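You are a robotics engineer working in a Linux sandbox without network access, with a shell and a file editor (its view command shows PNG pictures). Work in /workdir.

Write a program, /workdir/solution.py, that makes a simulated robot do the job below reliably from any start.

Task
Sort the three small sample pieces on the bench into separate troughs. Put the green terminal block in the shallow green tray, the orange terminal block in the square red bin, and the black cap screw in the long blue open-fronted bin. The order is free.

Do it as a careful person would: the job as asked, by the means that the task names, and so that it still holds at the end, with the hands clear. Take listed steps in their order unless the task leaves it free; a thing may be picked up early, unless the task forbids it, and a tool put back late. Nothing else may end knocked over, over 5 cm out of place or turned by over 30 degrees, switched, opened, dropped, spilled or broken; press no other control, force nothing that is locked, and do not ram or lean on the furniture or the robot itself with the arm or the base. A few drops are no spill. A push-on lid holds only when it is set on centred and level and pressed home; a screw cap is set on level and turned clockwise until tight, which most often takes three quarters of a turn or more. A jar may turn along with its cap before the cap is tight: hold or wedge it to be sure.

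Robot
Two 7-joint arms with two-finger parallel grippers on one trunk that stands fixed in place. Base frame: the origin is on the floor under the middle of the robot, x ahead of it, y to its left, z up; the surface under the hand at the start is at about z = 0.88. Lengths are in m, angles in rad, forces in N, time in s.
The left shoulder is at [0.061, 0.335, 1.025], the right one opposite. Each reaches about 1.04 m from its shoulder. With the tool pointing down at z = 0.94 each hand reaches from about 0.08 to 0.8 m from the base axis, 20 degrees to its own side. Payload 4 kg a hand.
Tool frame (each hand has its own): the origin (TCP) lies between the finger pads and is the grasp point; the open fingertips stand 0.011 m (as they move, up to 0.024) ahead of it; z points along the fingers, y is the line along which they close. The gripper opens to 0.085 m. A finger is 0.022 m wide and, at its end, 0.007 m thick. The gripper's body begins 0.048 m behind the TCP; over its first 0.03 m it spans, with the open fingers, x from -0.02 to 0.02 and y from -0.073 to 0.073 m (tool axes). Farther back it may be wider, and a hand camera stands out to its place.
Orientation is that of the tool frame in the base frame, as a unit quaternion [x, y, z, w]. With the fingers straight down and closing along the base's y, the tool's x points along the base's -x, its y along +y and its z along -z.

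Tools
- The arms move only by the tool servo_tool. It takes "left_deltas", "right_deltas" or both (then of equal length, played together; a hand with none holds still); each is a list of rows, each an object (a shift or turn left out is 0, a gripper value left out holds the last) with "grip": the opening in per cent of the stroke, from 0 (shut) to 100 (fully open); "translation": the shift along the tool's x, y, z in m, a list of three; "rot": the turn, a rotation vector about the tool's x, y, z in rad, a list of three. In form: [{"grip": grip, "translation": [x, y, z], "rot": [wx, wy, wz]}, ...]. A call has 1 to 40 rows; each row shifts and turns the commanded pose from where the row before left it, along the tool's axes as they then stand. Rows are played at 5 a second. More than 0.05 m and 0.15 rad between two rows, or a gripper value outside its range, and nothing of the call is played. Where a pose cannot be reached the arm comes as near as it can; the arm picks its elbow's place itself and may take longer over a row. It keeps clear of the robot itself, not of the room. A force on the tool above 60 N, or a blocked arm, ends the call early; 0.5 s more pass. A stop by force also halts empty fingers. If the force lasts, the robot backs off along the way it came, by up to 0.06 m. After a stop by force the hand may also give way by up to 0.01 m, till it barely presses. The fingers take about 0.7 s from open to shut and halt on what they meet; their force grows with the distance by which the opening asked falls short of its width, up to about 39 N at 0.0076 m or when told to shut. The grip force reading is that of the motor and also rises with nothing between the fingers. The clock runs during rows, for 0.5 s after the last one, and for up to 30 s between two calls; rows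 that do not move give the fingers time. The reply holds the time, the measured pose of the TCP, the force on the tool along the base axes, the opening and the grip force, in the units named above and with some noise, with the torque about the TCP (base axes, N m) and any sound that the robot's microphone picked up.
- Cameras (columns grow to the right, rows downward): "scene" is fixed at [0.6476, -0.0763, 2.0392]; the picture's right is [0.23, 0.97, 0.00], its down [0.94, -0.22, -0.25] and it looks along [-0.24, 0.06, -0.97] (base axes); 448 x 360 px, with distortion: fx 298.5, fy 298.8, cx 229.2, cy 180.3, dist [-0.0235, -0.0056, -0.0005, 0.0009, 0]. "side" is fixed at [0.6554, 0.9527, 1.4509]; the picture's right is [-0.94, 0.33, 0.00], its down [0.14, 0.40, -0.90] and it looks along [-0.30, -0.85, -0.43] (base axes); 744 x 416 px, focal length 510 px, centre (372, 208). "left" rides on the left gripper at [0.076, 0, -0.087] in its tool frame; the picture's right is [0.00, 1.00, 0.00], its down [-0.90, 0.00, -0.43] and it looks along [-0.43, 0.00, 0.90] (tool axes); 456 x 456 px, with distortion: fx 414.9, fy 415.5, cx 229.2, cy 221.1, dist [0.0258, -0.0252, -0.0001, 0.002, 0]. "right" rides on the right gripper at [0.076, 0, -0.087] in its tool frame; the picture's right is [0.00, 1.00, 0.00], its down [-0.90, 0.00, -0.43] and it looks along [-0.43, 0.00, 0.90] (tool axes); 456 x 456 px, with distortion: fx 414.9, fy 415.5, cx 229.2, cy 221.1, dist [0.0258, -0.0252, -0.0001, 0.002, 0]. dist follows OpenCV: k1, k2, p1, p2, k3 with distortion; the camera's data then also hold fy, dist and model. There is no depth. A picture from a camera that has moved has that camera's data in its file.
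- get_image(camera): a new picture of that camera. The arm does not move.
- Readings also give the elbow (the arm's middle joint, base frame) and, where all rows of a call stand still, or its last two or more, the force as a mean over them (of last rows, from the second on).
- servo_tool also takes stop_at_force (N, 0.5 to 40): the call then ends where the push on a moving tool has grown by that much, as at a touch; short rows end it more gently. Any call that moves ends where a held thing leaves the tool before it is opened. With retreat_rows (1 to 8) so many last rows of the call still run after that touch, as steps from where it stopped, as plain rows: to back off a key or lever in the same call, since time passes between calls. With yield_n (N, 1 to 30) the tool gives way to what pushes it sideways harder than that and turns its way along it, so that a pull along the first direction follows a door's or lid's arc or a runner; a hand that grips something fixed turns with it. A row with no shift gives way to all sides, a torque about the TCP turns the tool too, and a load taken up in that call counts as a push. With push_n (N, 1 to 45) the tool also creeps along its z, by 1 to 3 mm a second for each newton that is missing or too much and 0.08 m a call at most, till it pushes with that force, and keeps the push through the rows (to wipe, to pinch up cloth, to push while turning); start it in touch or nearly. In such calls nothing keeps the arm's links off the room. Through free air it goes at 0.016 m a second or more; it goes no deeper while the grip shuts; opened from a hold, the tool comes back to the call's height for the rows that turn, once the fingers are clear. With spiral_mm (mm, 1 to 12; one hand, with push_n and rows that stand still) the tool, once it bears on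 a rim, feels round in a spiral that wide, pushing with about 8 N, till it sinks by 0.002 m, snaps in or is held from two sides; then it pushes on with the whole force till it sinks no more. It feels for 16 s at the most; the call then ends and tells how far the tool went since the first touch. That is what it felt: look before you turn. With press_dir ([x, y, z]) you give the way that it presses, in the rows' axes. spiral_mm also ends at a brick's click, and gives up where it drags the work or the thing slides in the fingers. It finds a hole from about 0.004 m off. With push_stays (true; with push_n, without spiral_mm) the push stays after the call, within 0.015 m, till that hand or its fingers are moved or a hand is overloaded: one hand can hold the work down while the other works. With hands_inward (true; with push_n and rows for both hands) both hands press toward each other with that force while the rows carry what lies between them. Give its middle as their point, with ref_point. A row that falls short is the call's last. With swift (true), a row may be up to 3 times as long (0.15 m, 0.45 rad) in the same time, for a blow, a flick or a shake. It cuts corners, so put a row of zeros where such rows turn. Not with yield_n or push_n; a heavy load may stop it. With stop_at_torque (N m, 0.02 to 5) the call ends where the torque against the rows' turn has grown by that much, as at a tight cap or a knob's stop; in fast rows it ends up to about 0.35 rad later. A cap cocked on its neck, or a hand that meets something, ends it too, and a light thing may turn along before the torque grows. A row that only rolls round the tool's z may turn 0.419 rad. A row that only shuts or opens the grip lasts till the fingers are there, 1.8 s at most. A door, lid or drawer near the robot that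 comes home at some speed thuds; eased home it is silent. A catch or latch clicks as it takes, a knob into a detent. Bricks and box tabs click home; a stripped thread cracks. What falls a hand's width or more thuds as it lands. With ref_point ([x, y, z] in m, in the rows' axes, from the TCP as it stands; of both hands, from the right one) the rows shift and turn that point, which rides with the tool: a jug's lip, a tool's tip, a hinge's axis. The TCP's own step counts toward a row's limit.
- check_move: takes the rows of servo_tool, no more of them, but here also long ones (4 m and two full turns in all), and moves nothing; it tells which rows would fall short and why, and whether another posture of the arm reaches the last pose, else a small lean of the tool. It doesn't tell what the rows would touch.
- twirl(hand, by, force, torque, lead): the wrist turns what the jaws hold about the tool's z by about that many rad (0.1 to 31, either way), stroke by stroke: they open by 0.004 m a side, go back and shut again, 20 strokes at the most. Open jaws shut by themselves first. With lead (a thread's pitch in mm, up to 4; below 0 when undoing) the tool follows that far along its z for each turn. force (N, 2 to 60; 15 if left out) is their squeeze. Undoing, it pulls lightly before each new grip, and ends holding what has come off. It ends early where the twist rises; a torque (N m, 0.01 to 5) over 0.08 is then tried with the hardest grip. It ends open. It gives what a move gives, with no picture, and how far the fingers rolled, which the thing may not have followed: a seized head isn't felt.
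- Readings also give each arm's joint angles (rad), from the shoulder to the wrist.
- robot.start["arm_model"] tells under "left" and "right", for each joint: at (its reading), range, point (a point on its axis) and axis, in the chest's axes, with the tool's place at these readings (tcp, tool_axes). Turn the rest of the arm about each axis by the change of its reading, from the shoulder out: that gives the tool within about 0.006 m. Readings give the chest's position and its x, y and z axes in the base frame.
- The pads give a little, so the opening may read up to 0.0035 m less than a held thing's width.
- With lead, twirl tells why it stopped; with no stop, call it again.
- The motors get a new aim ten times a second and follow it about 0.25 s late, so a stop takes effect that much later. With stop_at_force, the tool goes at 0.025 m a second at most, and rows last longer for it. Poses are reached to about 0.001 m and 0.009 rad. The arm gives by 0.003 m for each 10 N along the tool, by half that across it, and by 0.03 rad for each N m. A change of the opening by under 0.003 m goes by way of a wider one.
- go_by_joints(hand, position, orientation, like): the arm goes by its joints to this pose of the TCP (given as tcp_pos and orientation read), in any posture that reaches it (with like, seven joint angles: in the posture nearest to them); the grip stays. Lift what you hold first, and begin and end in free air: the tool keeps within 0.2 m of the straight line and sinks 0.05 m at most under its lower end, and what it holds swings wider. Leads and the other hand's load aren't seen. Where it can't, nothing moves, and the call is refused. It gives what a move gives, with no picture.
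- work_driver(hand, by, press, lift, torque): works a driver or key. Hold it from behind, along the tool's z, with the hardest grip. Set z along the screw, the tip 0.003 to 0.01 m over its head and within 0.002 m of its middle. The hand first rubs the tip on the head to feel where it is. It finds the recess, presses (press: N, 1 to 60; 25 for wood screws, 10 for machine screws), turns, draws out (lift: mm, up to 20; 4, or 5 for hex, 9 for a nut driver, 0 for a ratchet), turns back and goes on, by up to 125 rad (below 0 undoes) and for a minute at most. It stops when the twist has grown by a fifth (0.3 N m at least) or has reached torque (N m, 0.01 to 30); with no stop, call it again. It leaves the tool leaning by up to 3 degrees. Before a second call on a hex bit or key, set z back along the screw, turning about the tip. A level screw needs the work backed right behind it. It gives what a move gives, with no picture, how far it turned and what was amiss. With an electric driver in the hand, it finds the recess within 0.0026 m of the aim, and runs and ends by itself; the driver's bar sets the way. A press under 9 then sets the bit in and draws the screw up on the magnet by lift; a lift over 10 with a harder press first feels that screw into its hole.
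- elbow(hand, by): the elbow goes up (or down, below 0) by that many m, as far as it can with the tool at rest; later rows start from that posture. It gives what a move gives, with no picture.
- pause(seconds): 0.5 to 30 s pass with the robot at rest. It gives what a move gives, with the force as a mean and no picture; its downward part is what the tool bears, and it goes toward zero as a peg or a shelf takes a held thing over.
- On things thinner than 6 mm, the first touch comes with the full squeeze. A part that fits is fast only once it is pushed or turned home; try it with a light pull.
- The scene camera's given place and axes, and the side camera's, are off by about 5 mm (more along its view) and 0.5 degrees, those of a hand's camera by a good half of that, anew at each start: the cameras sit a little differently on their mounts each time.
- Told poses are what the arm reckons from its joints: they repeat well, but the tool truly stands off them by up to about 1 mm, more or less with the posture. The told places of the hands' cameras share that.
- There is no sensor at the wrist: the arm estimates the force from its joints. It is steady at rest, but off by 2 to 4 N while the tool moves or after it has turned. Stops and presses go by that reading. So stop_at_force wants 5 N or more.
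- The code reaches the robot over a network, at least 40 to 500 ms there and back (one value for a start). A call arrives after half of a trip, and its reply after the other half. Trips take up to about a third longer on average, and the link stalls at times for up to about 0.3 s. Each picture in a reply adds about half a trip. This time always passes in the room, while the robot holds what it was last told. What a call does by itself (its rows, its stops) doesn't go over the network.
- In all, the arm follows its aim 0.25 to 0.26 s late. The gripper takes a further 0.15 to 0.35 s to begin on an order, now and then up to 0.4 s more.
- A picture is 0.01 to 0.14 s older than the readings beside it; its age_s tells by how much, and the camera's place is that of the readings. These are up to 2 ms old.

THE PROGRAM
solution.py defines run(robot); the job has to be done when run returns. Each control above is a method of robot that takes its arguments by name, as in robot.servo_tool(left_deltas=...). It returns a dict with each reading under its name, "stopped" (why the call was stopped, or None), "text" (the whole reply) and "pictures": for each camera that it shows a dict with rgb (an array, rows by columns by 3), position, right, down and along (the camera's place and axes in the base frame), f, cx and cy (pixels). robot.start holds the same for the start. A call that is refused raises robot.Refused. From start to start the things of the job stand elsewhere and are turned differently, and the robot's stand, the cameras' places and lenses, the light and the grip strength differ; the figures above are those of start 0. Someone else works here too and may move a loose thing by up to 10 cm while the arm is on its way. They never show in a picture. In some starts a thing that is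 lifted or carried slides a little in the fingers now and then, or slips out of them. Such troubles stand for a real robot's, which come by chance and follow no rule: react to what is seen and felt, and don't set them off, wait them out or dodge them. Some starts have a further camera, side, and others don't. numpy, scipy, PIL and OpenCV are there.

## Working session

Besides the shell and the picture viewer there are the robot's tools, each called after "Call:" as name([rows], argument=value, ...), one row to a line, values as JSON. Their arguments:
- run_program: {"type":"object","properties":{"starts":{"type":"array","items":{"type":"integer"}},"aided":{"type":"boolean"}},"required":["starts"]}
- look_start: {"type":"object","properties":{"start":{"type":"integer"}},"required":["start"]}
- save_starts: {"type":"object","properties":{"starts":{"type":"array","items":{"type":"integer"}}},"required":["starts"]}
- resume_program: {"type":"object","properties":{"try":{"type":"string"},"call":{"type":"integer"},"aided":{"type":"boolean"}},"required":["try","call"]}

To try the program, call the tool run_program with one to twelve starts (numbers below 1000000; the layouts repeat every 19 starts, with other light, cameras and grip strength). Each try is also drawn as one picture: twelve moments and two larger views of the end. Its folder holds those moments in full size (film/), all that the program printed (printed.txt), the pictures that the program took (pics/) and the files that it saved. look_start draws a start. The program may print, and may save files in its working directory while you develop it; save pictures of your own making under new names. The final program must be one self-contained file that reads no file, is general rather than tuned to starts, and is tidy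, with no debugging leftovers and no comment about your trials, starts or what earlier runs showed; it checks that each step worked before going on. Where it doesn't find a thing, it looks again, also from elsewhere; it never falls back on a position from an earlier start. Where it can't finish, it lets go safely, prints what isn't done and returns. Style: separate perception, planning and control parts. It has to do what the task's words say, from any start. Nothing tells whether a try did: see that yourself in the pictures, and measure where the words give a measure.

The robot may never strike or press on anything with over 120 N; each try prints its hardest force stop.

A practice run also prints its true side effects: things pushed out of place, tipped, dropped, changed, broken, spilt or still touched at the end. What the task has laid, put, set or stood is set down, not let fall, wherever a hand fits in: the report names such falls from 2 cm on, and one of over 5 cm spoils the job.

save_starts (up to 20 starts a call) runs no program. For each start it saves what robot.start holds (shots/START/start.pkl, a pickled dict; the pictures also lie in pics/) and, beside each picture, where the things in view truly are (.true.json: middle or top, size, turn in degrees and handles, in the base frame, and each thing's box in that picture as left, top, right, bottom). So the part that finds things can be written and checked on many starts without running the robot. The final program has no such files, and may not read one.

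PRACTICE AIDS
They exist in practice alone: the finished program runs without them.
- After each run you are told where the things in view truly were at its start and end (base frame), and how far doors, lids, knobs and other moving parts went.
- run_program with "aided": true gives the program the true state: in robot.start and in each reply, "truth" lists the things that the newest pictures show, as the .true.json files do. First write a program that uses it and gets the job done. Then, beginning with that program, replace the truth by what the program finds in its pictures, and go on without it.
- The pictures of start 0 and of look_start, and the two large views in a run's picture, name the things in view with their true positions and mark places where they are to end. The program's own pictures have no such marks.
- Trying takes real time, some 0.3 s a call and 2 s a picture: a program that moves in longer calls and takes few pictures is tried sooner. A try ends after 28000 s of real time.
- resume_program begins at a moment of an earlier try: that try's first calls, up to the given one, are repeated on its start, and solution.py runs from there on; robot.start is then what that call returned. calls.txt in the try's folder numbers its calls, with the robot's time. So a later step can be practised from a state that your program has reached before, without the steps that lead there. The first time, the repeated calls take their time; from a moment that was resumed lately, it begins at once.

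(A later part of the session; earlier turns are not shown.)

```bash
cd /workdir && cat src/c_planning.py && cat src/d_control.py
```

```text
# =============================================================================
# Planning
# =============================================================================

LEAST_CLEARANCE = 0.0025    # between hand and wall, on the way down to a piece or into a bin
EASY_CLEARANCE = 0.016      # more than this earns nothing
TRAVEL_CLEARANCE = 0.025
ROLL_MARGIN = 0.35          # kept from the ends of the wrist's roll
KNUCKLE_LEVEL = 0.06        # behind the TCP, where the hand is widest
LIFT = 0.035                # of the fingertips over a support, before the hand travels
RELEASE_GAP = 0.004         # by which each finger opens to let go
CAMERA_PLACE = np.array([0.076, 0.0, -0.087])


class Arm:
    """What one arm reaches with its elbow up."""

    def __init__(self, side, start):
        model = start["arm_model"][side]
        self.side = side
        self.shoulder = np.array(start["chest position"]) + (*model["point"][0][:2], model["point"][1][2])
        self.roll_sign = np.sign(np.dot(model["axis"][6], model["tool_axes"][2]))

    def bearing(self, position):
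        return np.arctan2(*(position[:2] - self.shoulder[:2])[::-1])

    def roll(self, position, yaw):
        """The wrist's roll, from 0 to 2 pi between its two stops."""
        return (yaw - self.bearing(position)) % (2 * np.pi)

    def roll_room(self, position, yaw):
        return np.pi - abs(self.roll(position, yaw) - np.pi)

    def reaches(self, pose):
        line = pose.to_base((0, 0, -WRIST_TO_TCP)) - self.shoulder
        span, level = np.linalg.norm(line), np.linalg.norm(line[:2])
        if not 0.27 < span < 0.72 or level < 0.12:
            return False
        slope = np.arctan2(line[2], level) - np.arccos(
            (FOREARM ** 2 + span ** 2 - UPPER_ARM ** 2) / (2 * FOREARM * span))
        forearm = np.array([*(np.cos(slope) * line[:2] / level), np.sin(slope)])
        return forearm @ pose.axes[:, 2] > np.cos(1.93)

    def leaning_to_reach(self, pose, most=0.7):
        """The pose, leant about the knuckles as little as puts it in reach; or None."""
        pivot = pose.to_base((0, 0, -KNUCKLE_LEVEL))
        hinge = turn_z(self.bearing(pivot)) @ (0.0, -1.0, 0.0)
        for angle in np.arange(0.0, most + 1e-6, 0.02):
            axes = turn(angle * hinge) @ pose.axes if angle else pose.axes
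            leant = Pose(pivot + KNUCKLE_LEVEL * axes[:, 2], axes)
            if self.reaches(leant):
                return leant
        return None

    def parked(self, roll):
        """Beside the shoulder and off the bench, clear of the other arm and the scene camera's view."""
        position = self.shoulder + (0.19, 0.17 * np.sign(self.shoulder[1]), 0.15)
        return Pose(position, tool_axes(self.bearing(position) + np.clip(roll, 0.8, 2 * np.pi - 0.8)))


def surface_points(thing):
    """Points on the sides of a piece, or on both faces of a bin's walls."""
    length, width, height = thing.shape.size
    loops = [(length / 2, width / 2)]
    if thing.goal is None:
        loops.append((length / 2 - max(WALL, thing.shape.ledge), width / 2 - WALL))
    points = []
    for a, b in loops:
        heights = np.linspace(0, height, int(height / 0.015) + 2)[1:]
        points.append(corners(np.linspace(-a, a, int(a / 0.003) + 2), (-b, b), heights))
        points.append(corners((-a, a), np.linspace(-b, b, int(b / 0.003) + 2), heights))
    return thing.to_base(np.vstack(points))


class Obstacles:
    """The known things, as points that the hand has to clear."""

    def __init__(self, things):
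        self.things = [thing for thing in things if thing.pose is not None]
        self.points = np.vstack([surface_points(thing) for thing in self.things] + [np.zeros((0, 3))])

    def clearance(self, pose, boxes):
        """The least distance from the hand's boxes to any obstacle; 0 where they overlap."""
        offsets = self.points - pose.position
        local = offsets[(np.einsum("ij,ij->i", offsets[:, :2], offsets[:, :2]) < 0.16 ** 2)
                        & (offsets[:, 2] > -0.08)] @ pose.axes
        if not len(local):
            return np.inf
        local[:, 1] = np.abs(local[:, 1])
        gaps = np.maximum(boxes[:, None, ::2] - local, local - boxes[:, None, 1::2]).clip(0)
        return np.sqrt(np.einsum("ijk,ijk->ij", gaps, gaps).min())

    def top_near(self, xy, radius):
        near = np.linalg.norm(self.points[:, :2] - xy[:2], axis=1) < radius
        return self.points[near, 2].max(initial=BENCH_Z)

    def raised(self, pose, boxes):
        """The pose, lifted till the hand is free to travel."""
        while self.clearance(pose, boxes) < TRAVEL_CLEARANCE:
            pose = pose.shifted(0.01 * UP)
        return pose


@dataclass
class Descent:
    """A way straight down, from free air to where the fingers shut or open."""
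    arm: Arm
    path: list
    opening: float
    clearance: float
    cost: float
    hold: Hold | None = None
    piece_yaw: float = 0.0      # the piece's yaw less the tool's, at a grasp


def plan_descent(arm, bottom, opening, obstacles, most_lean):
    """The way down to a pose, or None where it is out of reach or too narrow."""
    room = arm.roll_room(bottom.position, bottom.yaw)
    lowest = arm.leaning_to_reach(bottom, most_lean) if room > ROLL_MARGIN else None
    boxes = hand_boxes(opening)
    if lowest is None or obstacles.clearance(lowest, boxes) < LEAST_CLEARANCE:
        return None
    top = obstacles.raised(bottom.shifted(LIFT * UP), np.vstack([boxes, held_box(opening)]))
    height = top.position[2] - bottom.position[2]
    path = [arm.leaning_to_reach(bottom.shifted(rise * UP))
            for rise in np.linspace(height, 0, int(height / 0.012) + 2)]
    if any(pose is None for pose in path):
        return None
    clearance = min(obstacles.clearance(pose, boxes) for pose in path)
    if clearance < LEAST_CLEARANCE:
        return None
    cost = (2.5 * max(0.0, 1 - clearance / EASY_CLEARANCE) ** 2 + 3 * np.linalg.norm(lowest.lean)
            + np.linalg.norm(path[0].lean) + max(0.0, 0.8 - room))
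    return Descent(arm, path, opening, clearance, cost)


def tips_at(xy, height, axes, width):
    """The pose with the pads' ends over xy and their lowest corner at this height."""
    tip = tip_reach(width)
    lowest = (corners((-0.011, 0.011), (-width / 2 - 0.007, width / 2 + 0.007), (tip,)) @ axes.T)[:, 2].min()
    return Pose(np.array([*(xy[:2] - (tip - 0.006) * axes[:2, 2]), height - lowest]), axes)


def plan_grasp(arm, piece, hold, obstacles, hand_yaw):
    """The cheapest way for an arm to take a piece by this hold, or None."""
    spot = piece.to_base((hold.along, 0.0, 0.0))
    thin = piece.shape.size[2] < 0.02
    tilts = [(0.0, 0.0)] + [(sign * roll, sign * pitch) for sign in (-1, 1) for roll, pitch in (
        ((0.1, 0.0), (0.0, 0.15)) if thin else ((0.12, 0.0), (0.24, 0.0), (0.0, 0.17), (0.0, 0.35)))]
    options = sorted((0.1 * (0.010 - gap) / 0.003 + 3 * np.hypot(*tilt), gap, tilt, flip)
                     for gap in (0.010, 0.007, 0.004) for tilt in tilts for flip in (0.0, np.pi))
    best = None
    for least_cost, gap, tilt, flip in options:
        if best is not None and hold.cost + least_cost >= best.cost:
            break
        yaw, opening = piece.pose[2] + hold.yaw + flip, hold.width + 2 * gap
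        bottom = tips_at(spot, piece.foot + hold.tip_height, tool_axes(yaw) @ turn((*tilt, 0.0)), opening)
        grasp = plan_descent(arm, bottom, opening, obstacles, 0.04 if thin else 0.16)
        if grasp is None:
            continue
        camera = bottom.to_base(CAMERA_PLACE)
        grasp.cost += (hold.cost + 0.1 * (0.010 - gap) / 0.003 + 0.08 * abs(wrap(yaw - hand_yaw))
                       + 3 * (obstacles.top_near((camera + spot) / 2, 0.03) - BENCH_Z))
        grasp.hold, grasp.piece_yaw = hold, piece.pose[2] - yaw
        if best is None or grasp.cost < best.cost:
            best = grasp
    return best


def plan_release(arm, hold, bin_, obstacles, hand_roll):
    """The cheapest way for an arm to set a piece down in a bin, or None."""
    opening = hold.width + 2 * RELEASE_GAP
    options = []
    for x, y, quarter in product(np.linspace(-0.075, 0.075, 7), np.linspace(-0.04, 0.04, 5), range(4)):
        spot, yaw = bin_.to_base((x, y, 0.0)), bin_.pose[2] + quarter * np.pi / 2
        if bin_.covers(spot, -0.045):
            options.append((4 * np.hypot(x, y) + 0.08 * abs(arm.roll(spot, yaw) - hand_roll), x, y, yaw))
    best = None
    for least_cost, x, y, yaw in sorted(options):
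        if best is not None and least_cost >= best.cost:
            break
        bottom = tips_at(bin_.to_base((x, y, 0.0)), bin_.foot + WALL + hold.tip_height, tool_axes(yaw), opening)
        release = plan_descent(arm, bottom, opening, obstacles, 0.3)
        if release is not None and (hold.width < 0.015 or release.clearance > 0.006):
            release.cost += least_cost
            if best is None or release.cost < best.cost:
                best = release
    return best


def plan_direct(arms, piece, obstacles, hand_yaws):
    """(cost, grasp) of the cheapest grasp after which the same arm reaches the piece's bin, or None."""
    plans = []
    for arm, hold in product(arms, piece.shape.holds):
        grasp = plan_grasp(arm, piece, hold, obstacles, hand_yaws[arm.side])
        if grasp is not None and (not plans or grasp.cost < min(cost for cost, _ in plans)):
            bottom = grasp.path[-1]
            release = plan_release(arm, hold, piece.goal, obstacles, arm.roll(bottom.position, bottom.yaw))
            if release is not None:
                plans.append((grasp.cost + release.cost, grasp))
    return min(plans, key=lambda plan: plan[0], default=None)


def plan_any_grasp(arms, piece, obstacles, hand_yaws):
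    """The cheapest grasp of a piece, wherever it may be taken to; or None."""
    grasps = [plan_grasp(arm, piece, hold, obstacles, hand_yaws[arm.side])
              for arm, hold in product(arms, piece.shape.holds)]
    return min((g for g in grasps if g is not None), key=lambda g: g.cost, default=None)


def plan_relay(arms, piece, grasp, obstacles, overview):
    """A way to set a piece down on free bench, if possible where an arm can take it on to its bin; or None."""
    middle = (piece.pose[:2] + (0.45, piece.goal.pose[1] / 3)) / 2
    spots = sorted(product(np.arange(0.33, 0.63, 0.02), np.arange(-0.36, 0.40, 0.02)),
                   key=lambda spot: np.linalg.norm(spot - middle))
    free = (np.array(spot) for spot in spots if overview.free_bench(spot, 0.05)
            and obstacles.top_near(np.array(spot), 0.055) == BENCH_Z)
    opening = grasp.hold.width + 2 * RELEASE_GAP
    best = None
    for spot in islice(free, 0, 120, 3):
        for by in (0.0, 0.8, -0.8, 1.6, -1.6):
            yaw = grasp.path[-1].yaw + by
            bottom = tips_at(spot, BENCH_Z + grasp.hold.tip_height, tool_axes(yaw), opening)
            release = plan_descent(grasp.arm, bottom, opening, obstacles, 0.04)
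            if release is None:
                continue
            moved = replace(piece, pose=np.array([*spot, yaw + grasp.piece_yaw]), foot=BENCH_Z)
            onward = plan_direct(arms, moved, obstacles, dict.fromkeys(SIDES, yaw))
            release.cost += 100 if onward is None else onward[1].cost
            if release.cost < 0.5:
                return release
            if best is None or release.cost < best.cost:
                best = release
    return best


def plan_look(arm, target, yaw, rise, width, obstacles):
    """A pose in free air, with the fingertips so far above a target, whose camera shows it; or None."""
    boxes = np.vstack([hand_boxes(width), held_box(width)])
    pose = obstacles.raised(Pose(np.asarray(target) + (rise + tip_reach(width)) * UP, tool_axes(yaw)), boxes)
    height = pose.position[2] - target[2]
    hinge = turn_z(arm.bearing(target)) @ (0.0, -1.0, 0.0)
    for angle in np.arange(0.0, 0.75, 0.04):
        axes = turn(angle * hinge) @ pose.axes
        leant = obstacles.raised(Pose(target - axes[:, 2] * height / np.cos(angle), axes), boxes)
        if arm.reaches(leant) and arm.roll_room(leant.position, yaw) > ROLL_MARGIN / 2:
            return leant
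    return None


def plan_route(arm, start, start_roll, goal, width, obstacles):
    """Poses from one place in free air to another, over all that stands between; or None.

    The hand climbs to clear the bins near its way too, since these may be moved meanwhile.
    """
    boxes = np.vstack([hand_boxes(width), held_box(width)])
    goal_roll = arm.roll(goal.position, goal.yaw)
    length = np.linalg.norm((goal.position - start.position)[:2])
    shares = np.linspace(0, 1, int(max(length / 0.015, abs(goal_roll - start_roll) / 0.15)) + 2)
    along = shares * length
    places = start.position + shares[:, None] * (goal.position - start.position)
    axes = [tool_axes(arm.bearing(place) + start_roll + share * (goal_roll - start_roll),
                      start.lean + share * (goal.lean - start.lean)) for place, share in zip(places, shares)]
    cruise = max(start.position[2], goal.position[2], tip_reach(width) + TRAVEL_CLEARANCE
                 + max(obstacles.top_near(place, 0.18) for place in places))
    places[:, 2] = np.minimum(cruise, np.minimum(start.position[2] + along, goal.position[2] + length - along))
    needed = np.array([obstacles.raised(Pose(place, a), boxes).position[2] for place, a in zip(places, axes)])
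    apart = np.abs(along - along[:, None]) + 0.05 * abs(goal_roll - start_roll) * np.abs(shares - shares[:, None])
    places[:, 2] = (needed - apart).max(1)
    route = [arm.leaning_to_reach(Pose(place, a)) for place, a in zip(places, axes)]
    return None if any(pose is None for pose in route) else route + [goal]


# =============================================================================
# Control
# =============================================================================

MOST_ROWS = 40
TRAVEL_STEP, TURN_STEP = 0.036, 0.14    # per row
NARROW_STEP, TOUCH_STEP = 0.005, 0.002
TOUCH_FORCE = 6.5


class Setback(Exception):
    """A step didn't work out; the job recovers and tries again."""


def resampled(poses, step):
    """One pose per row along a path, starting and ending gently."""
    positions = np.array([pose.position for pose in poses])
    rotations = Rotation.from_matrix([pose.axes for pose in poses])
    rows = np.maximum(np.linalg.norm(np.diff(positions, axis=0), axis=1) / step,
                      (rotations[1:] * rotations[:-1].inv()).magnitude() / TURN_STEP)
    marks = np.concatenate([[0.0], np.cumsum(rows + 1e-6)])
    count = int(np.ceil(marks[-1])) + 1
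    pace = np.minimum(1.0, np.minimum(np.arange(count) + 1, count - np.arange(count)) / 2)
    times = np.minimum(np.cumsum(pace) / pace.sum(), 1.0) * marks[-1]
    places = np.column_stack([np.interp(times, marks, column) for column in positions.T])
    return [Pose(*pair) for pair in zip(places, Slerp(marks, rotations)(times).as_matrix())]


class Link:
    """The robot, with its latest readings."""

    def __init__(self, robot):
        self.robot, self.readings = robot, robot.start

    def servo(self, **arguments):
        """Plays rows; returns why the call was stopped, or None."""
        reply = self._call(self.robot.servo_tool, **arguments)
        self.readings = reply
        return reply["stopped"]

    def picture(self, camera):
        return self._call(self.robot.get_image, camera=camera)["pictures"][camera]

    def _call(self, control, **arguments):
        try:
            return control(**arguments)
        except self.robot.Refused as refusal:
            raise Setback(f"the robot refused a call: {refusal}") from refusal


class Hand:
    """One arm's moves and grip. It keeps the commanded pose, since rows build on that."""

    def __init__(self, link, arm):
        self.link, self.arm, self.side = link, arm, arm.side
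        self.commanded = self.pose
        self.way_up = []    # poses back to free air, while the hand is down among the things

    @property
    def pose(self):
        return measured_pose(self.link.readings, self.side)

    @property
    def width(self):
        return self.link.readings[self.side + "_width"]

    @property
    def roll(self):
        """The wrist's roll as Arm.roll counts it; the joint's reading tells at which stop it is."""
        by_joint = np.pi - self.arm.roll_sign * self.link.readings[self.side + "_joint angles"][6]
        return by_joint + wrap(self.arm.roll(self.commanded.position, self.commanded.yaw) - by_joint)

    def holds(self, hold):
        return hold.width - 0.0055 < self.width < hold.width + 0.007

    def follow(self, poses, step, opening=None, guarded=False):
        """Moves through the poses; returns why it was stopped on the way, or None."""
        targets = resampled([self.commanded, *poses], step)
        for first in range(0, len(targets), MOST_ROWS):
            rows = []
            for target in targets[first:first + MOST_ROWS]:
                axes = self.commanded.axes
                rows.append({"translation": (axes.T @ (target.position - self.commanded.position)).tolist(),
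                             "rot": Rotation.from_matrix(axes.T @ target.axes).as_rotvec().tolist()})
                self.commanded = target
            if opening is not None:
                rows[0]["grip"] = 100 * min(opening / STROKE, 1.0)
            guard = {"stop_at_force": TOUCH_FORCE} if guarded else {}
            stopped = self.link.servo(**{self.side + "_deltas": rows}, **guard)
            if stopped or not self._is_at(self.commanded):
                self.commanded = self.pose
                return stopped or "the arm fell short"
        return None

    def _is_at(self, pose):
        askew = Rotation.from_matrix(self.pose.axes.T @ pose.axes).magnitude()
        return np.linalg.norm(self.pose.position - pose.position) < 0.006 and askew < 0.04

    def grip(self, opening):
        self.link.servo(**{self.side + "_deltas": [{"grip": 100 * min(opening / STROKE, 1.0)}]})

    def descend(self, path, beyond):
        """Goes down a path and so far beyond, or till it touches; returns its height over the path's end."""
        end = path[-1]
        self.way_up = path[::-1]
        near = end.position[2] + 0.008
        narrow = [pose for pose in path if pose.position[2] > near] + [end.shifted(0.008 * UP)]
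        if not self.follow(narrow, NARROW_STEP, guarded=True):
            self.follow([end.shifted(-beyond * UP)], TOUCH_STEP, guarded=True)
        return self.pose.position[2] - end.position[2]

    def ascend(self):
        """Goes back up the way it came down; returns why it was stopped, or None."""
        above = [pose for pose in self.way_up if pose.position[2] > self.pose.position[2] + 0.003]
        stopped = self.follow(above, 2.5 * NARROW_STEP) if above else None
        if not stopped:
            self.way_up = []
        return stopped
```

```bash
cd /workdir && cat src/e_job.py && cat src/z_debug.py && cat dev/build.sh && cat dev/probe2.py
```

```text
# =============================================================================
# Job
# =============================================================================

MOST_ROUNDS = 16
LOOK_WIDTH = 0.07           # opening of an empty hand that looks about
HIGH_LOOK, LOW_LOOK, BIN_LOOK = 0.17, 0.06, 0.065   # fingertips over what is looked at
SET_DOWN_SLACK = 0.015      # a touch this far over the floor still counts as the piece's


class Job:
    """Sorts the pieces one by one, looking before and after each step."""

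    def __init__(self, robot):
        self.link = Link(robot)
        self.arms = [Arm(side, robot.start) for side in SIDES]
        self.hands = {arm.side: Hand(self.link, arm) for arm in self.arms}
        self.bench = Bench()
        self.greys = dict.fromkeys((*SIDES, "scene"), np.float32([170, 170, 170]))
        self.mounts = {}        # measured shift of each hand's camera, in tool axes
        self.load = None        # (hand, piece, grasp) while a piece is held
        self.failures = dict.fromkeys(self.bench.pieces, 0)

    def run(self):
        for camera in ("scene", *SIDES):
            self.bench.update(self.view(camera, self.link.readings["pictures"][camera]))
        for _ in range(MOST_ROUNDS):
            piece = None
            try:
                self.recover()
                if self.bench.overview is None or all(p.sorted for p in self.bench.pieces):
                    self.survey()
                piece = self.next_piece()
                if piece is None:
                    break
                self.sort(piece)
            except Setback as setback:
                print(f"{piece.name if piece else 'survey'}: {setback}")
                if piece is not None:
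                    self.failures[piece] += 1
        self.finish()

    def finish(self):
        for step in (self.recover, self.park_both):
            try:
                step()
            except Setback as setback:
                print(setback)
        for piece in self.bench.pieces:
            print(f"{piece.name} is in the {piece.goal.name}" if piece.sorted
                  else f"NOT DONE: {piece.name} is not known to be in the {piece.goal.name}")

    # --- looking ---

    def view(self, camera, picture=None):
        shift = np.zeros(3)
        if camera in self.mounts:
            shift = self.hands[camera].pose.axes @ self.mounts[camera]
        view = View(camera, picture or self.link.picture(camera), self.link.readings, shift,
                    self.greys[camera], self.load[0].side if self.load else None)
        self.greys[camera] = view.grey
        return view

    def observe(self, camera):
        """Takes a picture; returns the things that it shows."""
        return self.bench.update(self.view(camera), self.load[1] if self.load else None)

    def look(self, hand, target, rise, yaw=None, opening=LOOK_WIDTH):
        """Looks down on a place with a hand's camera; returns the things seen."""
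        if yaw is None:
            yaw = hand.arm.bearing(target) + np.clip(hand.roll, 0.7, 2 * np.pi - 0.7)
        opening = None if self.load else opening
        pose = plan_look(hand.arm, target, yaw, rise, opening or hand.width, self.obstacles())
        if pose is None:
            return set()
        self.travel(hand, pose, opening)
        return self.observe(hand.side)

    def survey(self):
        """Looks over the whole bench with the arms out of the way."""
        self.park_both()
        view = self.bench.overview = self.view("scene")
        self.bench.update(view)
        self.bench.doubt_sorted(view)

    def search(self, thing):
        """Looks for a thing whose place is unknown: from above, then with the hands all over the bench."""
        expected = self.bench.expected.get(thing, np.array([0.55, 0.0]))
        places = [np.array([x, y, BENCH_Z]) for x in (0.38, 0.58) for y in np.arange(-0.34, 0.52, 0.17)]
        places += [bin_.middle for bin_ in self.bench.bins if bin_.pose is not None]
        for place in [None] + sorted(places, key=lambda place: distance(place, expected)):
            if place is None:
                self.survey()
            else:
                self.look(self.hand_for(place), place, BENCH_Z + 0.22 - place[2])
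            if thing.pose is not None:
                return
        raise Setback(f"the {thing.name} is nowhere to be seen")

    def calibrate(self, hand, piece):
        """Measures the hand camera's mounting error by looking at a piece from all round."""
        self.mounts.pop(hand.side, None)
        target, sightings = piece.middle, []
        rolls = np.pi + np.array([-0.75, -0.25, 0.25, 0.75]) * np.pi
        for roll in rolls if hand.roll < np.pi else rolls[::-1]:
            if piece in self.look(hand, target, HIGH_LOOK, hand.arm.bearing(target) + roll):
                sightings.append((hand.pose.axes, piece.pose))
        if not sightings:
            self.bench.lose(piece)
            raise Setback("it isn't where it was seen")
        shift = mount_shift(sightings)
        if shift is not None:
            self.mounts[hand.side] = shift
        elif self.failures[piece] < 2:
            raise Setback("the looks at it from all round don't agree")

    # --- moving ---

    def obstacles(self, but=None):
        return Obstacles(self.bench.things_but(self.load[1] if self.load else but))

    def hand_for(self, place):
        return self.hands["left" if place[1] > 0 else "right"]

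    def travel(self, hand, goal, opening=None, alone=True):
        """Moves a hand through free air to a pose, with the other hand out of the way."""
        if alone:
            self.park(self.hands["right" if hand.side == "left" else "left"])
        route = plan_route(hand.arm, hand.commanded, hand.roll, goal, max(hand.width, opening or 0),
                           self.obstacles())
        if route is None:
            raise Setback(f"no way for the {hand.side} hand")
        stopped = hand.follow(route, TRAVEL_STEP, opening)
        self.check_load()
        if stopped:
            raise Setback(f"the {hand.side} hand was stopped: {stopped}")

    def park(self, hand):
        pose = hand.arm.parked(hand.roll)
        if np.linalg.norm(hand.pose.position - pose.position) > 0.03:
            self.travel(hand, pose, alone=False)

    def park_both(self):
        for hand in self.hands.values():
            self.park(hand)

    def check_load(self):
        if self.load and not self.load[0].holds(self.load[2].hold):
            hand, piece, _ = self.load
            self.load = None
            self.bench.lose(piece, hand.pose.position)
            raise Setback("it left the fingers")

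    def recover(self):
        """After a setback: brings the hands up into free air and sets down what is still held."""
        for hand in self.hands.values():
            if hand.ascend():
                raise Setback(f"the {hand.side} hand can't rise")
        self.check_load()
        if self.load:
            self.set_aside()

    # --- sorting one piece ---

    def next_piece(self):
        """The piece that is easiest to take now; taking it may make room for the others."""
        def effort(piece):
            known = piece.pose is not None and piece.goal.pose is not None
            plan = self.plan(piece) if known else None
            return self.failures[piece] + (20 if plan is None else plan[1].cost)
        return min((p for p in self.bench.pieces if not p.sorted), key=effort, default=None)

    def plan(self, piece):
        """(direct, grasp): how to take a piece, and whether that hand can go on to its bin; or None."""
        obstacles = self.obstacles(piece)
        yaws = {side: hand.commanded.yaw for side, hand in self.hands.items()}
        direct = plan_direct(self.arms, piece, obstacles, yaws)
        if direct is not None:
            return True, direct[1]
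        grasp = plan_any_grasp(self.arms, piece, obstacles, yaws)
        return None if grasp is None else (False, grasp)

    def sort(self, piece):
        for thing in (piece.goal, piece):
            if thing.pose is None:
                self.search(thing)
        plan = self.line_up(piece)
        if plan is None:
            piece.sorted = True
            return
        direct, grasp = plan
        self.pick(piece, grasp)
        if direct:
            self.put_in_bin()
        else:
            self.set_aside()
        self.confirm(self.hands[grasp.arm.side], piece, direct)

    def line_up(self, piece):
        """Brings a hand over the piece till a close look and the plan agree; None if it lies in its bin."""
        for _ in range(6):
            plan = self.plan(piece)
            hand = self.hands[plan[1].arm.side] if plan else self.hand_for(piece.pose)
            if hand.side not in self.mounts and not piece.goal.covers(piece.pose):
                self.calibrate(hand, piece)
                plan = self.plan(piece)
                if plan and plan[1].arm is not hand.arm:
                    continue
            before = piece.pose
            if plan is None or not piece.sharp:
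                seen = self.look(hand, piece.middle, HIGH_LOOK)
            else:
                seen = self.look(hand, piece.middle, LOW_LOOK, plan[1].path[-1].yaw, plan[1].opening + 0.012)
            if piece not in seen:
                self.find_again(hand, piece)
            elif piece.goal.covers(piece.pose):
                return None
            elif distance(before, piece.pose) < 0.012:
                low = hand.pose.position[2] < BENCH_Z + HIGH_LOOK + 0.02
                self.observe("scene")
                plan = self.plan(piece)
                if plan is None:
                    raise Setback("no hand fits round it")
                if low and plan[1].arm is hand.arm:
                    return plan
        raise Setback("it can't be lined up with a hand")

    def find_again(self, hand, piece):
        """Looks from higher up and from another side for a piece that a look didn't show."""
        target = piece.middle
        for roll in sorted((np.pi / 2, 3 * np.pi / 2), key=lambda roll: abs(roll - hand.roll)):
            if piece in self.look(hand, target, HIGH_LOOK, hand.arm.bearing(target) + roll):
                return
        self.bench.lose(piece)
        raise Setback("it isn't where it was seen")

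    def pick(self, piece, grasp):
        hand = self.hands[grasp.arm.side]
        self.go_over(hand, grasp.path[0], grasp.opening)
        thin = grasp.hold.tip_height < 0.003
        height = hand.descend(grasp.path, 0.004 if thin else 0.0)
        if height > 0.004:
            raise Setback("the fingers met something on the way down")
        if thin:
            hand.follow([hand.commanded.shifted(0.001 * UP)], TOUCH_STEP)
        hand.grip(0.0)
        if not hand.holds(grasp.hold):
            width = hand.width
            hand.grip(grasp.opening)
            raise Setback(f"the fingers shut to {width:.3f} m, which isn't its width")
        self.load = hand, piece, grasp
        stopped = hand.ascend()
        self.check_load()
        if stopped:
            raise Setback(f"the lift was stopped: {stopped}")

    def go_over(self, hand, pose, opening=None):
        """Brings a hand to the top of a descent: straight if it is already above it."""
        if (distance(hand.commanded.position, pose.position) < 0.02
                and abs(wrap(hand.commanded.yaw - pose.yaw)) < 0.3):
            stopped = hand.follow([pose], TRAVEL_STEP / 2, opening)
            self.check_load()
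            if stopped:
                raise Setback(f"the {hand.side} hand was stopped: {stopped}")
        else:
            self.travel(hand, pose, opening)
        if opening is not None and abs(hand.width - opening) > 0.003:
            hand.grip(opening)

    def put_in_bin(self):
        """Carries the held piece over its bin, makes sure of the bin's place there and sets it down."""
        hand, piece, grasp = self.load
        bin_, rise, sure = piece.goal, BIN_LOOK, False
        for _ in range(7):
            release = plan_release(hand.arm, grasp.hold, bin_, self.obstacles(), hand.roll)
            if release is None:
                raise Setback(f"the hand doesn't fit into the {bin_.name} from here")
            before, bottom = bin_.pose, release.path[-1]
            if sure:
                self.go_over(hand, release.path[0])
                self.observe(hand.side)
                if not has_moved(bin_, before, max(0.004, release.clearance / 2), 0.1) and self.set_down(release):
                    return
                sure = False
                continue
            seen = self.look(hand, np.array([*bottom.position[:2], bin_.top]), rise, bottom.yaw)
            if bin_ not in seen:
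                self.observe("scene")
                rise += 0.04
            sure = bin_ in seen and not has_moved(bin_, before, 0.025, 0.15)
        raise Setback(f"it couldn't be set down in the {bin_.name}")

    def set_aside(self):
        """Sets the held piece down on free bench, for the other hand or a better hold."""
        hand, piece, grasp = self.load
        for _ in range(3):
            release = plan_relay(self.arms, piece, grasp, self.obstacles(), self.bench.overview)
            if release is None:
                break
            bottom = release.path[-1]
            self.look(hand, np.array([*bottom.position[:2], BENCH_Z]), LOW_LOOK + 0.03, bottom.yaw)
            if self.obstacles().clearance(bottom, hand_boxes(release.opening)) > release.clearance - 0.005:
                self.go_over(hand, release.path[0])
                if self.set_down(release):
                    return
        raise Setback("no free place to set it down")

    def set_down(self, release):
        """Lowers the held piece till it touches and lets go; False if the hand met something before."""
        hand, piece, grasp = self.load
        height = hand.descend(release.path, 0.008)
        self.check_load()
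        landed = height < SET_DOWN_SLACK
        if landed:
            hand.grip(release.opening)
            self.load = None
            piece.pose = np.array([*hand.pose.position[:2], hand.pose.yaw + grasp.piece_yaw])
            self.bench.expected[piece] = piece.pose[:2]
        if hand.ascend():
            raise Setback(f"the {hand.side} hand can't rise")
        return landed

    def confirm(self, hand, piece, in_bin):
        """Checks by a look that the piece lies where it was set down."""
        if piece not in self.look(hand, piece.middle, 2 * LOW_LOOK):
            self.find_again(hand, piece)
        piece.sorted = piece.goal.covers(piece.pose)
        if in_bin and not piece.sorted:
            raise Setback(f"it lies outside the {piece.goal.name}")


def run(robot):
    Job(robot).run()


# ---- development only ----
import pickle as _pk, time as _time
_print0 = print
def print(*a, **k):
    with open("log.txt", "a") as f: _print0(*a, file=f)
    if a and isinstance(a[0], str) and not a[0].startswith((" ", "LINED")): _print0(*a, **k)
_D = {"truth": {}, "views": [], "n": 0}
_NAMES = {'green pass tray': 'green tray', 'red reject bin': 'red bin', 'screw bin': 'blue bin', 'cap screw': 'black cap screw'}
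def _note_truth(r):
    _D["n"] += 1
    _D["raw"] = r.get("truth")
def _true_for(thing):
    c = [t for t in (_D.get("raw") or []) if _NAMES.get(t["name"], "block") == (thing.name if "block" not in thing.name else "block")]
    if not c or thing.pose is None: return None
    t = min(c, key=lambda t: distance(t["centre"], thing.pose))
    return np.array([*t["centre"][:2], np.radians(t["yaw"] + (90 if thing.name == "blue bin" else 0))])
_call0 = Link._call
def _call(self, control, **a):
    r = _call0(self, control, **a); _note_truth(r)
    if "camera" not in a:
        side = "left" if "left_deltas" in a else "right"
        if r["stopped"] or "sound" in r["text"] or "heard" in r["text"]:
            print("     #%d t=%.1f" % (_D["n"], r["clock"]), side, "stop:", str(r["stopped"])[:110], r[side + "_tcp_pos"], r[side + "_wrist_force"], "w", r[side + "_width"], [l for l in r["text"].split("\n") if "sound" in l or "heard" in l])
    return r
Link._call = _call
_view0 = View.__init__
def _view(self, name, picture, readings, *a):
    _view0(self, name, picture, readings, *a)
    self._rec = dict(name=name, picture=picture, readings={k: v for k, v in readings.items() if k not in ("pictures", "text", "truth")}, args=a, truth=_D.get("raw"), n=_D["n"])
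View.__init__ = _view
_up0 = Bench.update
def _up(self, view, held=None):
    view._rec["before"] = {t.name: None if t.pose is None else t.pose.copy() for t in self.things_but()}
    seen = _up0(self, view, held); out = []
    view._rec["after"] = {t.name: t.pose.copy() for t in seen}
    _D["views"].append(view._rec)
    for t in self.things_but():
        if t in seen:
            T = _true_for(t); tag = t.name[:2] + ("B" if t.goal is None else "")
            out.append(tag + ("(%.3f %.3f %.0f)" % (*t.pose[:2], np.degrees(t.pose[2])) if T is None else "[%.1f %.1f %.1f]" % (*(1000 * (t.pose - T)[:2]), np.degrees(wrap(t.pose[2] - T[2], t.shape.period)))))
    print("   v%d #%d %s" % (len(_D["views"]) - 1, _D["n"], view.name), " ".join(out))
    return seen
Bench.update = _up
def _wrap(cls, name, f):
    o = getattr(cls, name)
    def g(self, *a, **k):
        r = o(self, *a, **k); f(self, r, *a, **k); return r
    setattr(cls, name, g)
_wrap(Job, "calibrate", lambda s, r, h, p: print(" calibrated", h.side, np.round(1000 * s.mounts.get(h.side, np.full(3, np.nan)), 1)))
_wrap(Hand, "descend", lambda s, r, p, b: print(" descend #%d %s to %s lean %.2f: height %.1f mm; lateral %s" % (_D["n"], s.side, p[-1].position.round(3), np.linalg.norm(p[-1].lean), 1000 * r, (1000 * (s.pose.position - p[-1].position))[:2].round(1)), s.link.readings[s.side + "_wrist_force"], np.round(s.link.readings[s.side + "_joint angles"], 1)))
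_wrap(Hand, "grip", lambda s, r, o: print(" grip #%d %.3f -> %.4f" % (_D["n"], o, s.width)))
_wrap(Job, "line_up", lambda s, r, p: print("LINED UP", p.name, r and (r[0], r[1].arm.side, r[1].hold.width, round(r[1].opening, 3), round(float(r[1].clearance), 4), round(float(r[1].cost), 2))))
_run0 = run
def run(robot):
    _D["raw"] = robot.start.get("truth"); t0 = _time.process_time()
    try:
        _run0(robot)
    finally:
        _pk.dump(_D["views"], open("views.pkl", "wb")); print("cpu %.0f s" % (_time.process_time() - t0))
cd /workdir
cat src/a_model.py src/b_perception.py src/c_planning.py src/d_control.py src/e_job.py > dev/clean.py
if [ "$1" = final ]; then cp dev/clean.py solution.py; else cat dev/clean.py src/z_debug.py > solution.py; fi
python3 -c "import solution" && wc -l solution.py

def run(robot):
    np.set_printoptions(precision=3, suppress=True, linewidth=200)
    link = Link(robot)
    hands = {s: Hand(link, Arm(s, robot.start)) for s in SIDES}
    def show(tag, side, text=False):
        R = link.readings
        print(tag, 't=%.1f' % R['clock'], np.array(R[side+'_tcp_pos']), np.array(R[side+'_orientation']), np.array(R[side+'_joint angles']), R['stopped'] if 'stopped' in R else '')
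        if text: print(R['text'][:400])
    def like(h, pose):
        a = h.arm; line = pose.to_base((0,0,-WRIST_TO_TCP)) - a.shoulder
        span = np.linalg.norm(line)
        bend = np.pi - np.arccos((UPPER_ARM**2+FOREARM**2-span**2)/(2*UPPER_ARM*FOREARM))
        q2 = np.arccos(line[2]/span) - np.arccos((UPPER_ARM**2+span**2-FOREARM**2)/(2*UPPER_ARM*span))
        sg = robot.start['arm_model'][h.side]['axis'][0][2]
        return [sg*a.bearing(pose.position), q2, 0, bend, 0, np.pi-q2-bend, a.roll_sign*(np.pi-a.roll(pose.position, pose.yaw))]
    def gbj(h, pose):
        L = [float(x) for x in like(h, pose)]
        try:
            link.readings = robot.go_by_joints(hand=h.side, position=pose.position.tolist(), orientation=Rotation.from_matrix(pose.axes).as_quat().tolist(), like=L)
            h.commanded = pose
        except robot.Refused as e:
            print('refused', e)
        print('   like', np.array(L), 'goal', pose.position); show('gbj', h.side)
    def elbow(h, by):
        try:
            link.readings = robot.elbow(hand=h.side, by=by)
        except robot.Refused as e:
            print('refused', e)
        show('elbow', h.side, True)
    h = hands['left']; show('start', 'left')
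    gbj(h, h.pose); print(link.readings['text'][:600])
    link.servo(left_deltas=[{}]); show('still', 'left')
    for s in SIDES:
        sg = 1 if s == 'left' else -1
        p = np.array([0.25, sg*0.62, 1.175]); gbj(hands[s], Pose(p, tool_axes(hands[s].arm.bearing(p)+np.clip(hands[s].roll,.8,5.4))))
    link.picture('scene'); link.picture('side') if 'side' in robot.start['pictures'] else 0
    p = np.array([0.45, 0.15, 1.1]); b = h.arm.bearing(p)
    h.follow([Pose(p, tool_axes(b+0.8))], 0.036); show('servo', 'left')
    h.follow([Pose(p, tool_axes(b+r)) for r in (2,3,4,5.4)], 0.036); show('rolled', 'left')
    elbow(h, 0.2)
    link.servo(left_deltas=[{}]); show('still', 'left')
    link.servo(left_deltas=[{'rot':[0,0,0.4]}]*11); show('pure roll', 'left'); h.commanded = h.pose
    gbj(h, Pose(p, tool_axes(b+5.4)))
    gbj(h, Pose(p, tool_axes(b+3.9)))
    h.follow([Pose(p, tool_axes(b+r)) for r in (3,2,0.8)], 0.036); show('rolled', 'left')
    gbj(h, h.commanded)
    h.follow([Pose(p, tool_axes(b+r)) for r in (2,3,4,5.4)], 0.036); show('rolled', 'left')
    gbj(h, h.commanded)
    link.servo(left_deltas=[{}]); show('still', 'left')
    p = np.array([0.34, 0.30, 1.08]); b = h.arm.bearing(p)
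    h.follow([Pose(p, tool_axes(b+5.4))], 0.036); show('servo', 'left')
    h.follow([Pose(p, tool_axes(b+r)) for r in (4,3,2,0.8)], 0.036); show('rolled', 'left')
    elbow(h, 0.2)
    gbj(h, h.commanded)
```

View /workdir/start0/pics/000_side.png

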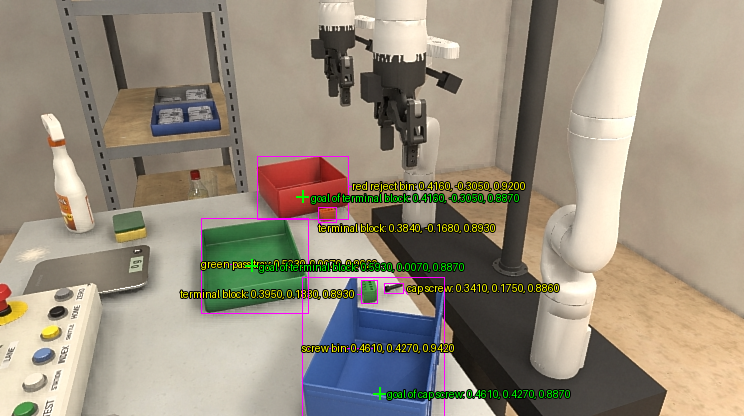

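View /workdir/start0/pics/000_scene.png

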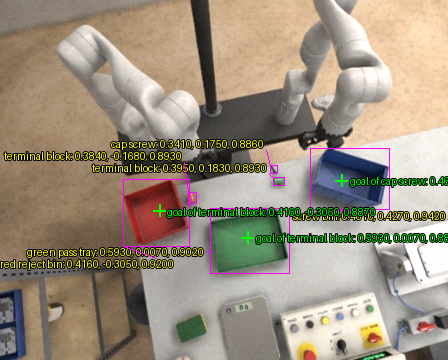

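```bash
cd /workdir && cat dev/t_scene.sh; ls dev; cat dev/t_scene*.py; nproc; ls runs; cat runs/007*/printed.txt | head -60
```

```text
export OMP_NUM_THREADS=1; python3 dev/t_scene.py 0 28 & python3 dev/t_scene.py 28 57; wait
python3 - <<'F'
import pickle,numpy as np,cv2
ims=pickle.load(open('dev/ims_0.pkl','rb'))+pickle.load(open('dev/ims_28.pkl','rb'))
while len(ims)%10 or not ims: ims.append(np.zeros((150,150,3),np.uint8))
cv2.imwrite('view/a.png',np.vstack([np.hstack(ims[i:i+10]) for i in range(0,len(ims),10)]))
F
L_a.pkl
L_b.pkl
build.sh
clean.py
colors.py
crop.py
ims_0.pkl
ims_28.pkl
joints.py
log_0.pkl
log_28.pkl
mont.py
moves.py
probe2.py
rv.py
summ.py
t_dims.py
t_log.py
t_logrep.py
t_notch.py
t_ov.py
t_perc.py
t_plan.py
t_rep.py
t_scene.py
t_scene.sh
import sys; sys.path.insert(0,'dev')
from t_perc import *
np.set_printoptions(precision=2,suppress=True,linewidth=200)
ims=[]
for s in range(int(sys.argv[1]),int(sys.argv[2])):
    d=pickle.load(open(f'shots/{s}/start.pkl','rb')); T=truth(s); bins,pieces=make_things()
    v=View('scene',d['pictures']['scene'],d,np.zeros(3),np.float32([170]*3))
    for b in bins:
        f=find_bin(v,b,bins)
        if f is None: print(s,'MISS',b.name,v.share_in_sight(b.shape,T[b.name],.88).round(2))
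        else:
            b.pose=f.pose; b.shape=f.shape; e=err(f,T[b.name])
            if np.hypot(*e[:2])>22 or abs(e[2])>3: print(s,'OFF',b.name,e)
    for p in pieces:
        fs=find_piece(v,p,bins); t=T[p.name]
        def crop(pose,tag):
            u=v.camera.project([*pose[:2],.89]); c=cv2.getRectSubPix(np.clip(v.rgb*190,0,255).astype(np.uint8)[...,::-1].copy(),(30,30),tuple(map(float,u)))
            c=cv2.resize(c,(150,150),interpolation=cv2.INTER_NEAREST); cv2.putText(c,tag,(2,12),0,.42,(0,0,255),1); ims.append(c)
        if not any(distance(f.pose,t)<.03 for f in fs):
            sh=v.share_in_sight(p.shape,t,.88)
            if sh>.9: print(s,'miss',p.name); crop(t,f'{s} miss {p.name[:2]}')
        for f in fs:
            if distance(f.pose,t)>=.03: print(s,'false',p.name,f.pose[:2]); crop(f.pose,f'{s} false {p.name[:2]}')
pickle.dump(ims,open(f'dev/ims_{sys.argv[1]}.pkl','wb'))
2
002_start0
005_start4
006_start0
006_start12
006_start6
006_start8
007_start15
start t=0.0 [0.387 0.249 1.197] [-0.002  1.    -0.003  0.001] [ 2.26  -0.487  1.293  1.337  0.496  1.902  2.314] None
   like [0.242 0.064 0.    1.309 0.    1.768 2.896] goal [0.387 0.249 1.197]
gbj t=6.0 [0.387 0.25  1.197] [-0.003  1.    -0.003  0.   ] [ 0.255  0.065  0.026  1.307 -0.007  1.766  2.906] None
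clock: 6.0
left_tcp_pos: [0.3869, 0.2499, 1.1968]
left_orientation: [-0.003, 1.0, -0.003, 0.0]
left_wrist_force: [-0.5, 0.1, -1.1]
left_ft_torque: [-0.12, -0.16, -0.42]
left_width: 0.0852
left_gripper_force: 0.1
left_joint angles: [0.255, 0.065, 0.026, 1.307, -0.007, 1.766, 2.906]
left_elbow: [0.088, 0.3282, 1.4449]
right_tcp_pos: [0.3616, -0.1031, 1.196]
right_orientation: [-0.001, 1.0, -0.001, 0.001]
right_wrist_force: [-0.8, -0.6, -0.2]
right_ft_torque: [0.13, -0.07, -0.11]
right_width: 0.0852
right_gripper_force: 0.0
right_joint angles: [0.621, 0.168, -0.028, 1.192, 0.007, 1.782, 2.496]
ri
still t=6.9 [0.387 0.25  1.197] [-0.002  1.    -0.003  0.001] [ 0.257  0.065  0.026  1.309 -0.007  1.766  2.906] None
   like [-0.991  0.083  0.     1.359  0.     1.7    2.342] goal [0.25  0.62  1.175]
gbj t=10.9 [0.25  0.621 1.175] [ 0.782 -0.624  0.     0.002] [-0.894  0.084  0.115  1.358 -0.009  1.705  2.356] None
   like [-0.991  0.083  0.     1.359  0.     1.7    2.258] goal [ 0.25  -0.62   1.175]
gbj t=15.9 [ 0.25  -0.62   1.175] [ 0.805  0.593  0.    -0.002] [-0.869  0.084  0.145  1.358 -0.012  1.705  2.279] None
servo t=20.7 [0.45  0.149 1.099] [-0.182  0.983 -0.001 -0.002] [-0.003  0.346 -0.641  1.335  0.201  1.527  2.159] None
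rolled t=28.3 [0.45  0.15  1.101] [0.61  0.792 0.001 0.   ] [ 0.543  0.276  0.159  1.358 -0.044  1.51  -2.217] None
elbow t=29.3 [0.45 0.15 1.1 ] [0.611 0.792 0.    0.   ] [ 0.543  0.276  0.157  1.36  -0.044  1.51  -2.215] None
clock: 29.3
left_tcp_pos: [0.4498, 0.1504, 1.1004]
left_orientation: [0.611, 0.792, 0.0, 0.0]
left_wrist_force: [-2.0, 0.9, 0.8]
left_ft_torque: [-0.41, -0.44, 0.05]
left_width: 0.0852
left_gripper_force: 0.0
left_joint angles: [0.543, 0.276, 0.157, 1.36, -0.044, 1.51, -2.215]
left_elbow: [0.1619, 0.2749, 1.4292]
left hand out of reach, approached as far as the arm can: row 1
right_tcp_pos: [0.250
still t=30.3 [0.45 0.15 1.1 ] [0.611 0.792 0.    0.   ] [ 0.543  0.276  0.157  1.36  -0.044  1.51  -2.215] None
pure roll t=35.0 [0.45 0.15 1.1 ] [-0.278  0.961  0.001  0.   ] [-0.3    0.574 -1.333  1.326  0.559  1.651  1.637] None
   like [ 0.432  0.279  0.     1.355  0.     1.508 -2.258] goal [0.45 0.15 1.1 ]
gbj t=47.1 [0.45 0.15 1.1 ] [ 0.613  0.79  -0.002  0.001] [ 0.436  0.278  0.014  1.358 -0.007  1.506 -2.244] None
   like [ 0.432  0.279  0.     1.355  0.     1.508 -0.758] goal [0.45 0.15 1.1 ]
gbj t=52.4 [0.45 0.15 1.1 ] [ 0.986  0.164  0.001 -0.002] [ 0.424  0.279 -0.01   1.354  0.005  1.508 -0.764] None
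rolled t=57.9 [0.45  0.15  1.099] [-0.184  0.983  0.     0.   ] [ 0.052  0.326 -0.55   1.342  0.169  1.518  2.183] None
   like [0.432 0.279 0.    1.355 0.    1.508 2.342] goal [0.45 0.15 1.1 ]
gbj t=60.2 [0.45 0.15 1.1 ] [-0.184  0.983  0.001 -0.001] [ 0.415  0.281 -0.019  1.353  0.005  1.51   2.337] None
rolled t=67.8 [0.45 0.15 1.1 ] [0.609 0.793 0.    0.001] [ 0.958  0.316  0.759  1.379 -0.216  1.527 -2.046] None
   like [ 0.432  0.279  0.     1.355  0.     1.508 -2.258] goal [0.45 0.15 1.1 ]
gbj t=70.7 [0.45  0.149 1.1  ] [ 0.611  0.792  0.001 -0.001] [ 0.445  0.281  0.019  1.353 -0.003  1.511 -2.255] None
still t=71.6 [0.45  0.149 1.1  ] [ 0.611  0.792  0.    -0.002] [ 0.445  0.281  0.019  1.351 -0.003  1.511 -2.255] None
servo t=73.9 [0.34 0.3  1.08] [0.476 0.88  0.003 0.001] [ 0.271 -0.073  0.152  1.819  0.016  1.395 -2.272] None
rolled t=81.5 [0.34 0.3  1.08] [-0.339  0.941 -0.002  0.001] [ 0.468 -0.084  0.337  1.826  0.024  1.391  2.313] None
elbow t=82.5 [0.34 0.3  1.08] [-0.34   0.94  -0.002  0.001] [ 0.468 -0.084  0.337  1.826  0.024  1.391  2.311] None
clock: 82.5
left_tcp_pos: [0.3403, 0.2999, 1.08]
left_orientation: [-0.34, 0.94, -0.002, 0.001]
left_wrist_force: [-1.3, 1.2, 0.0]
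left_ft_torque: [-0.17, -0.08, -0.25]
```

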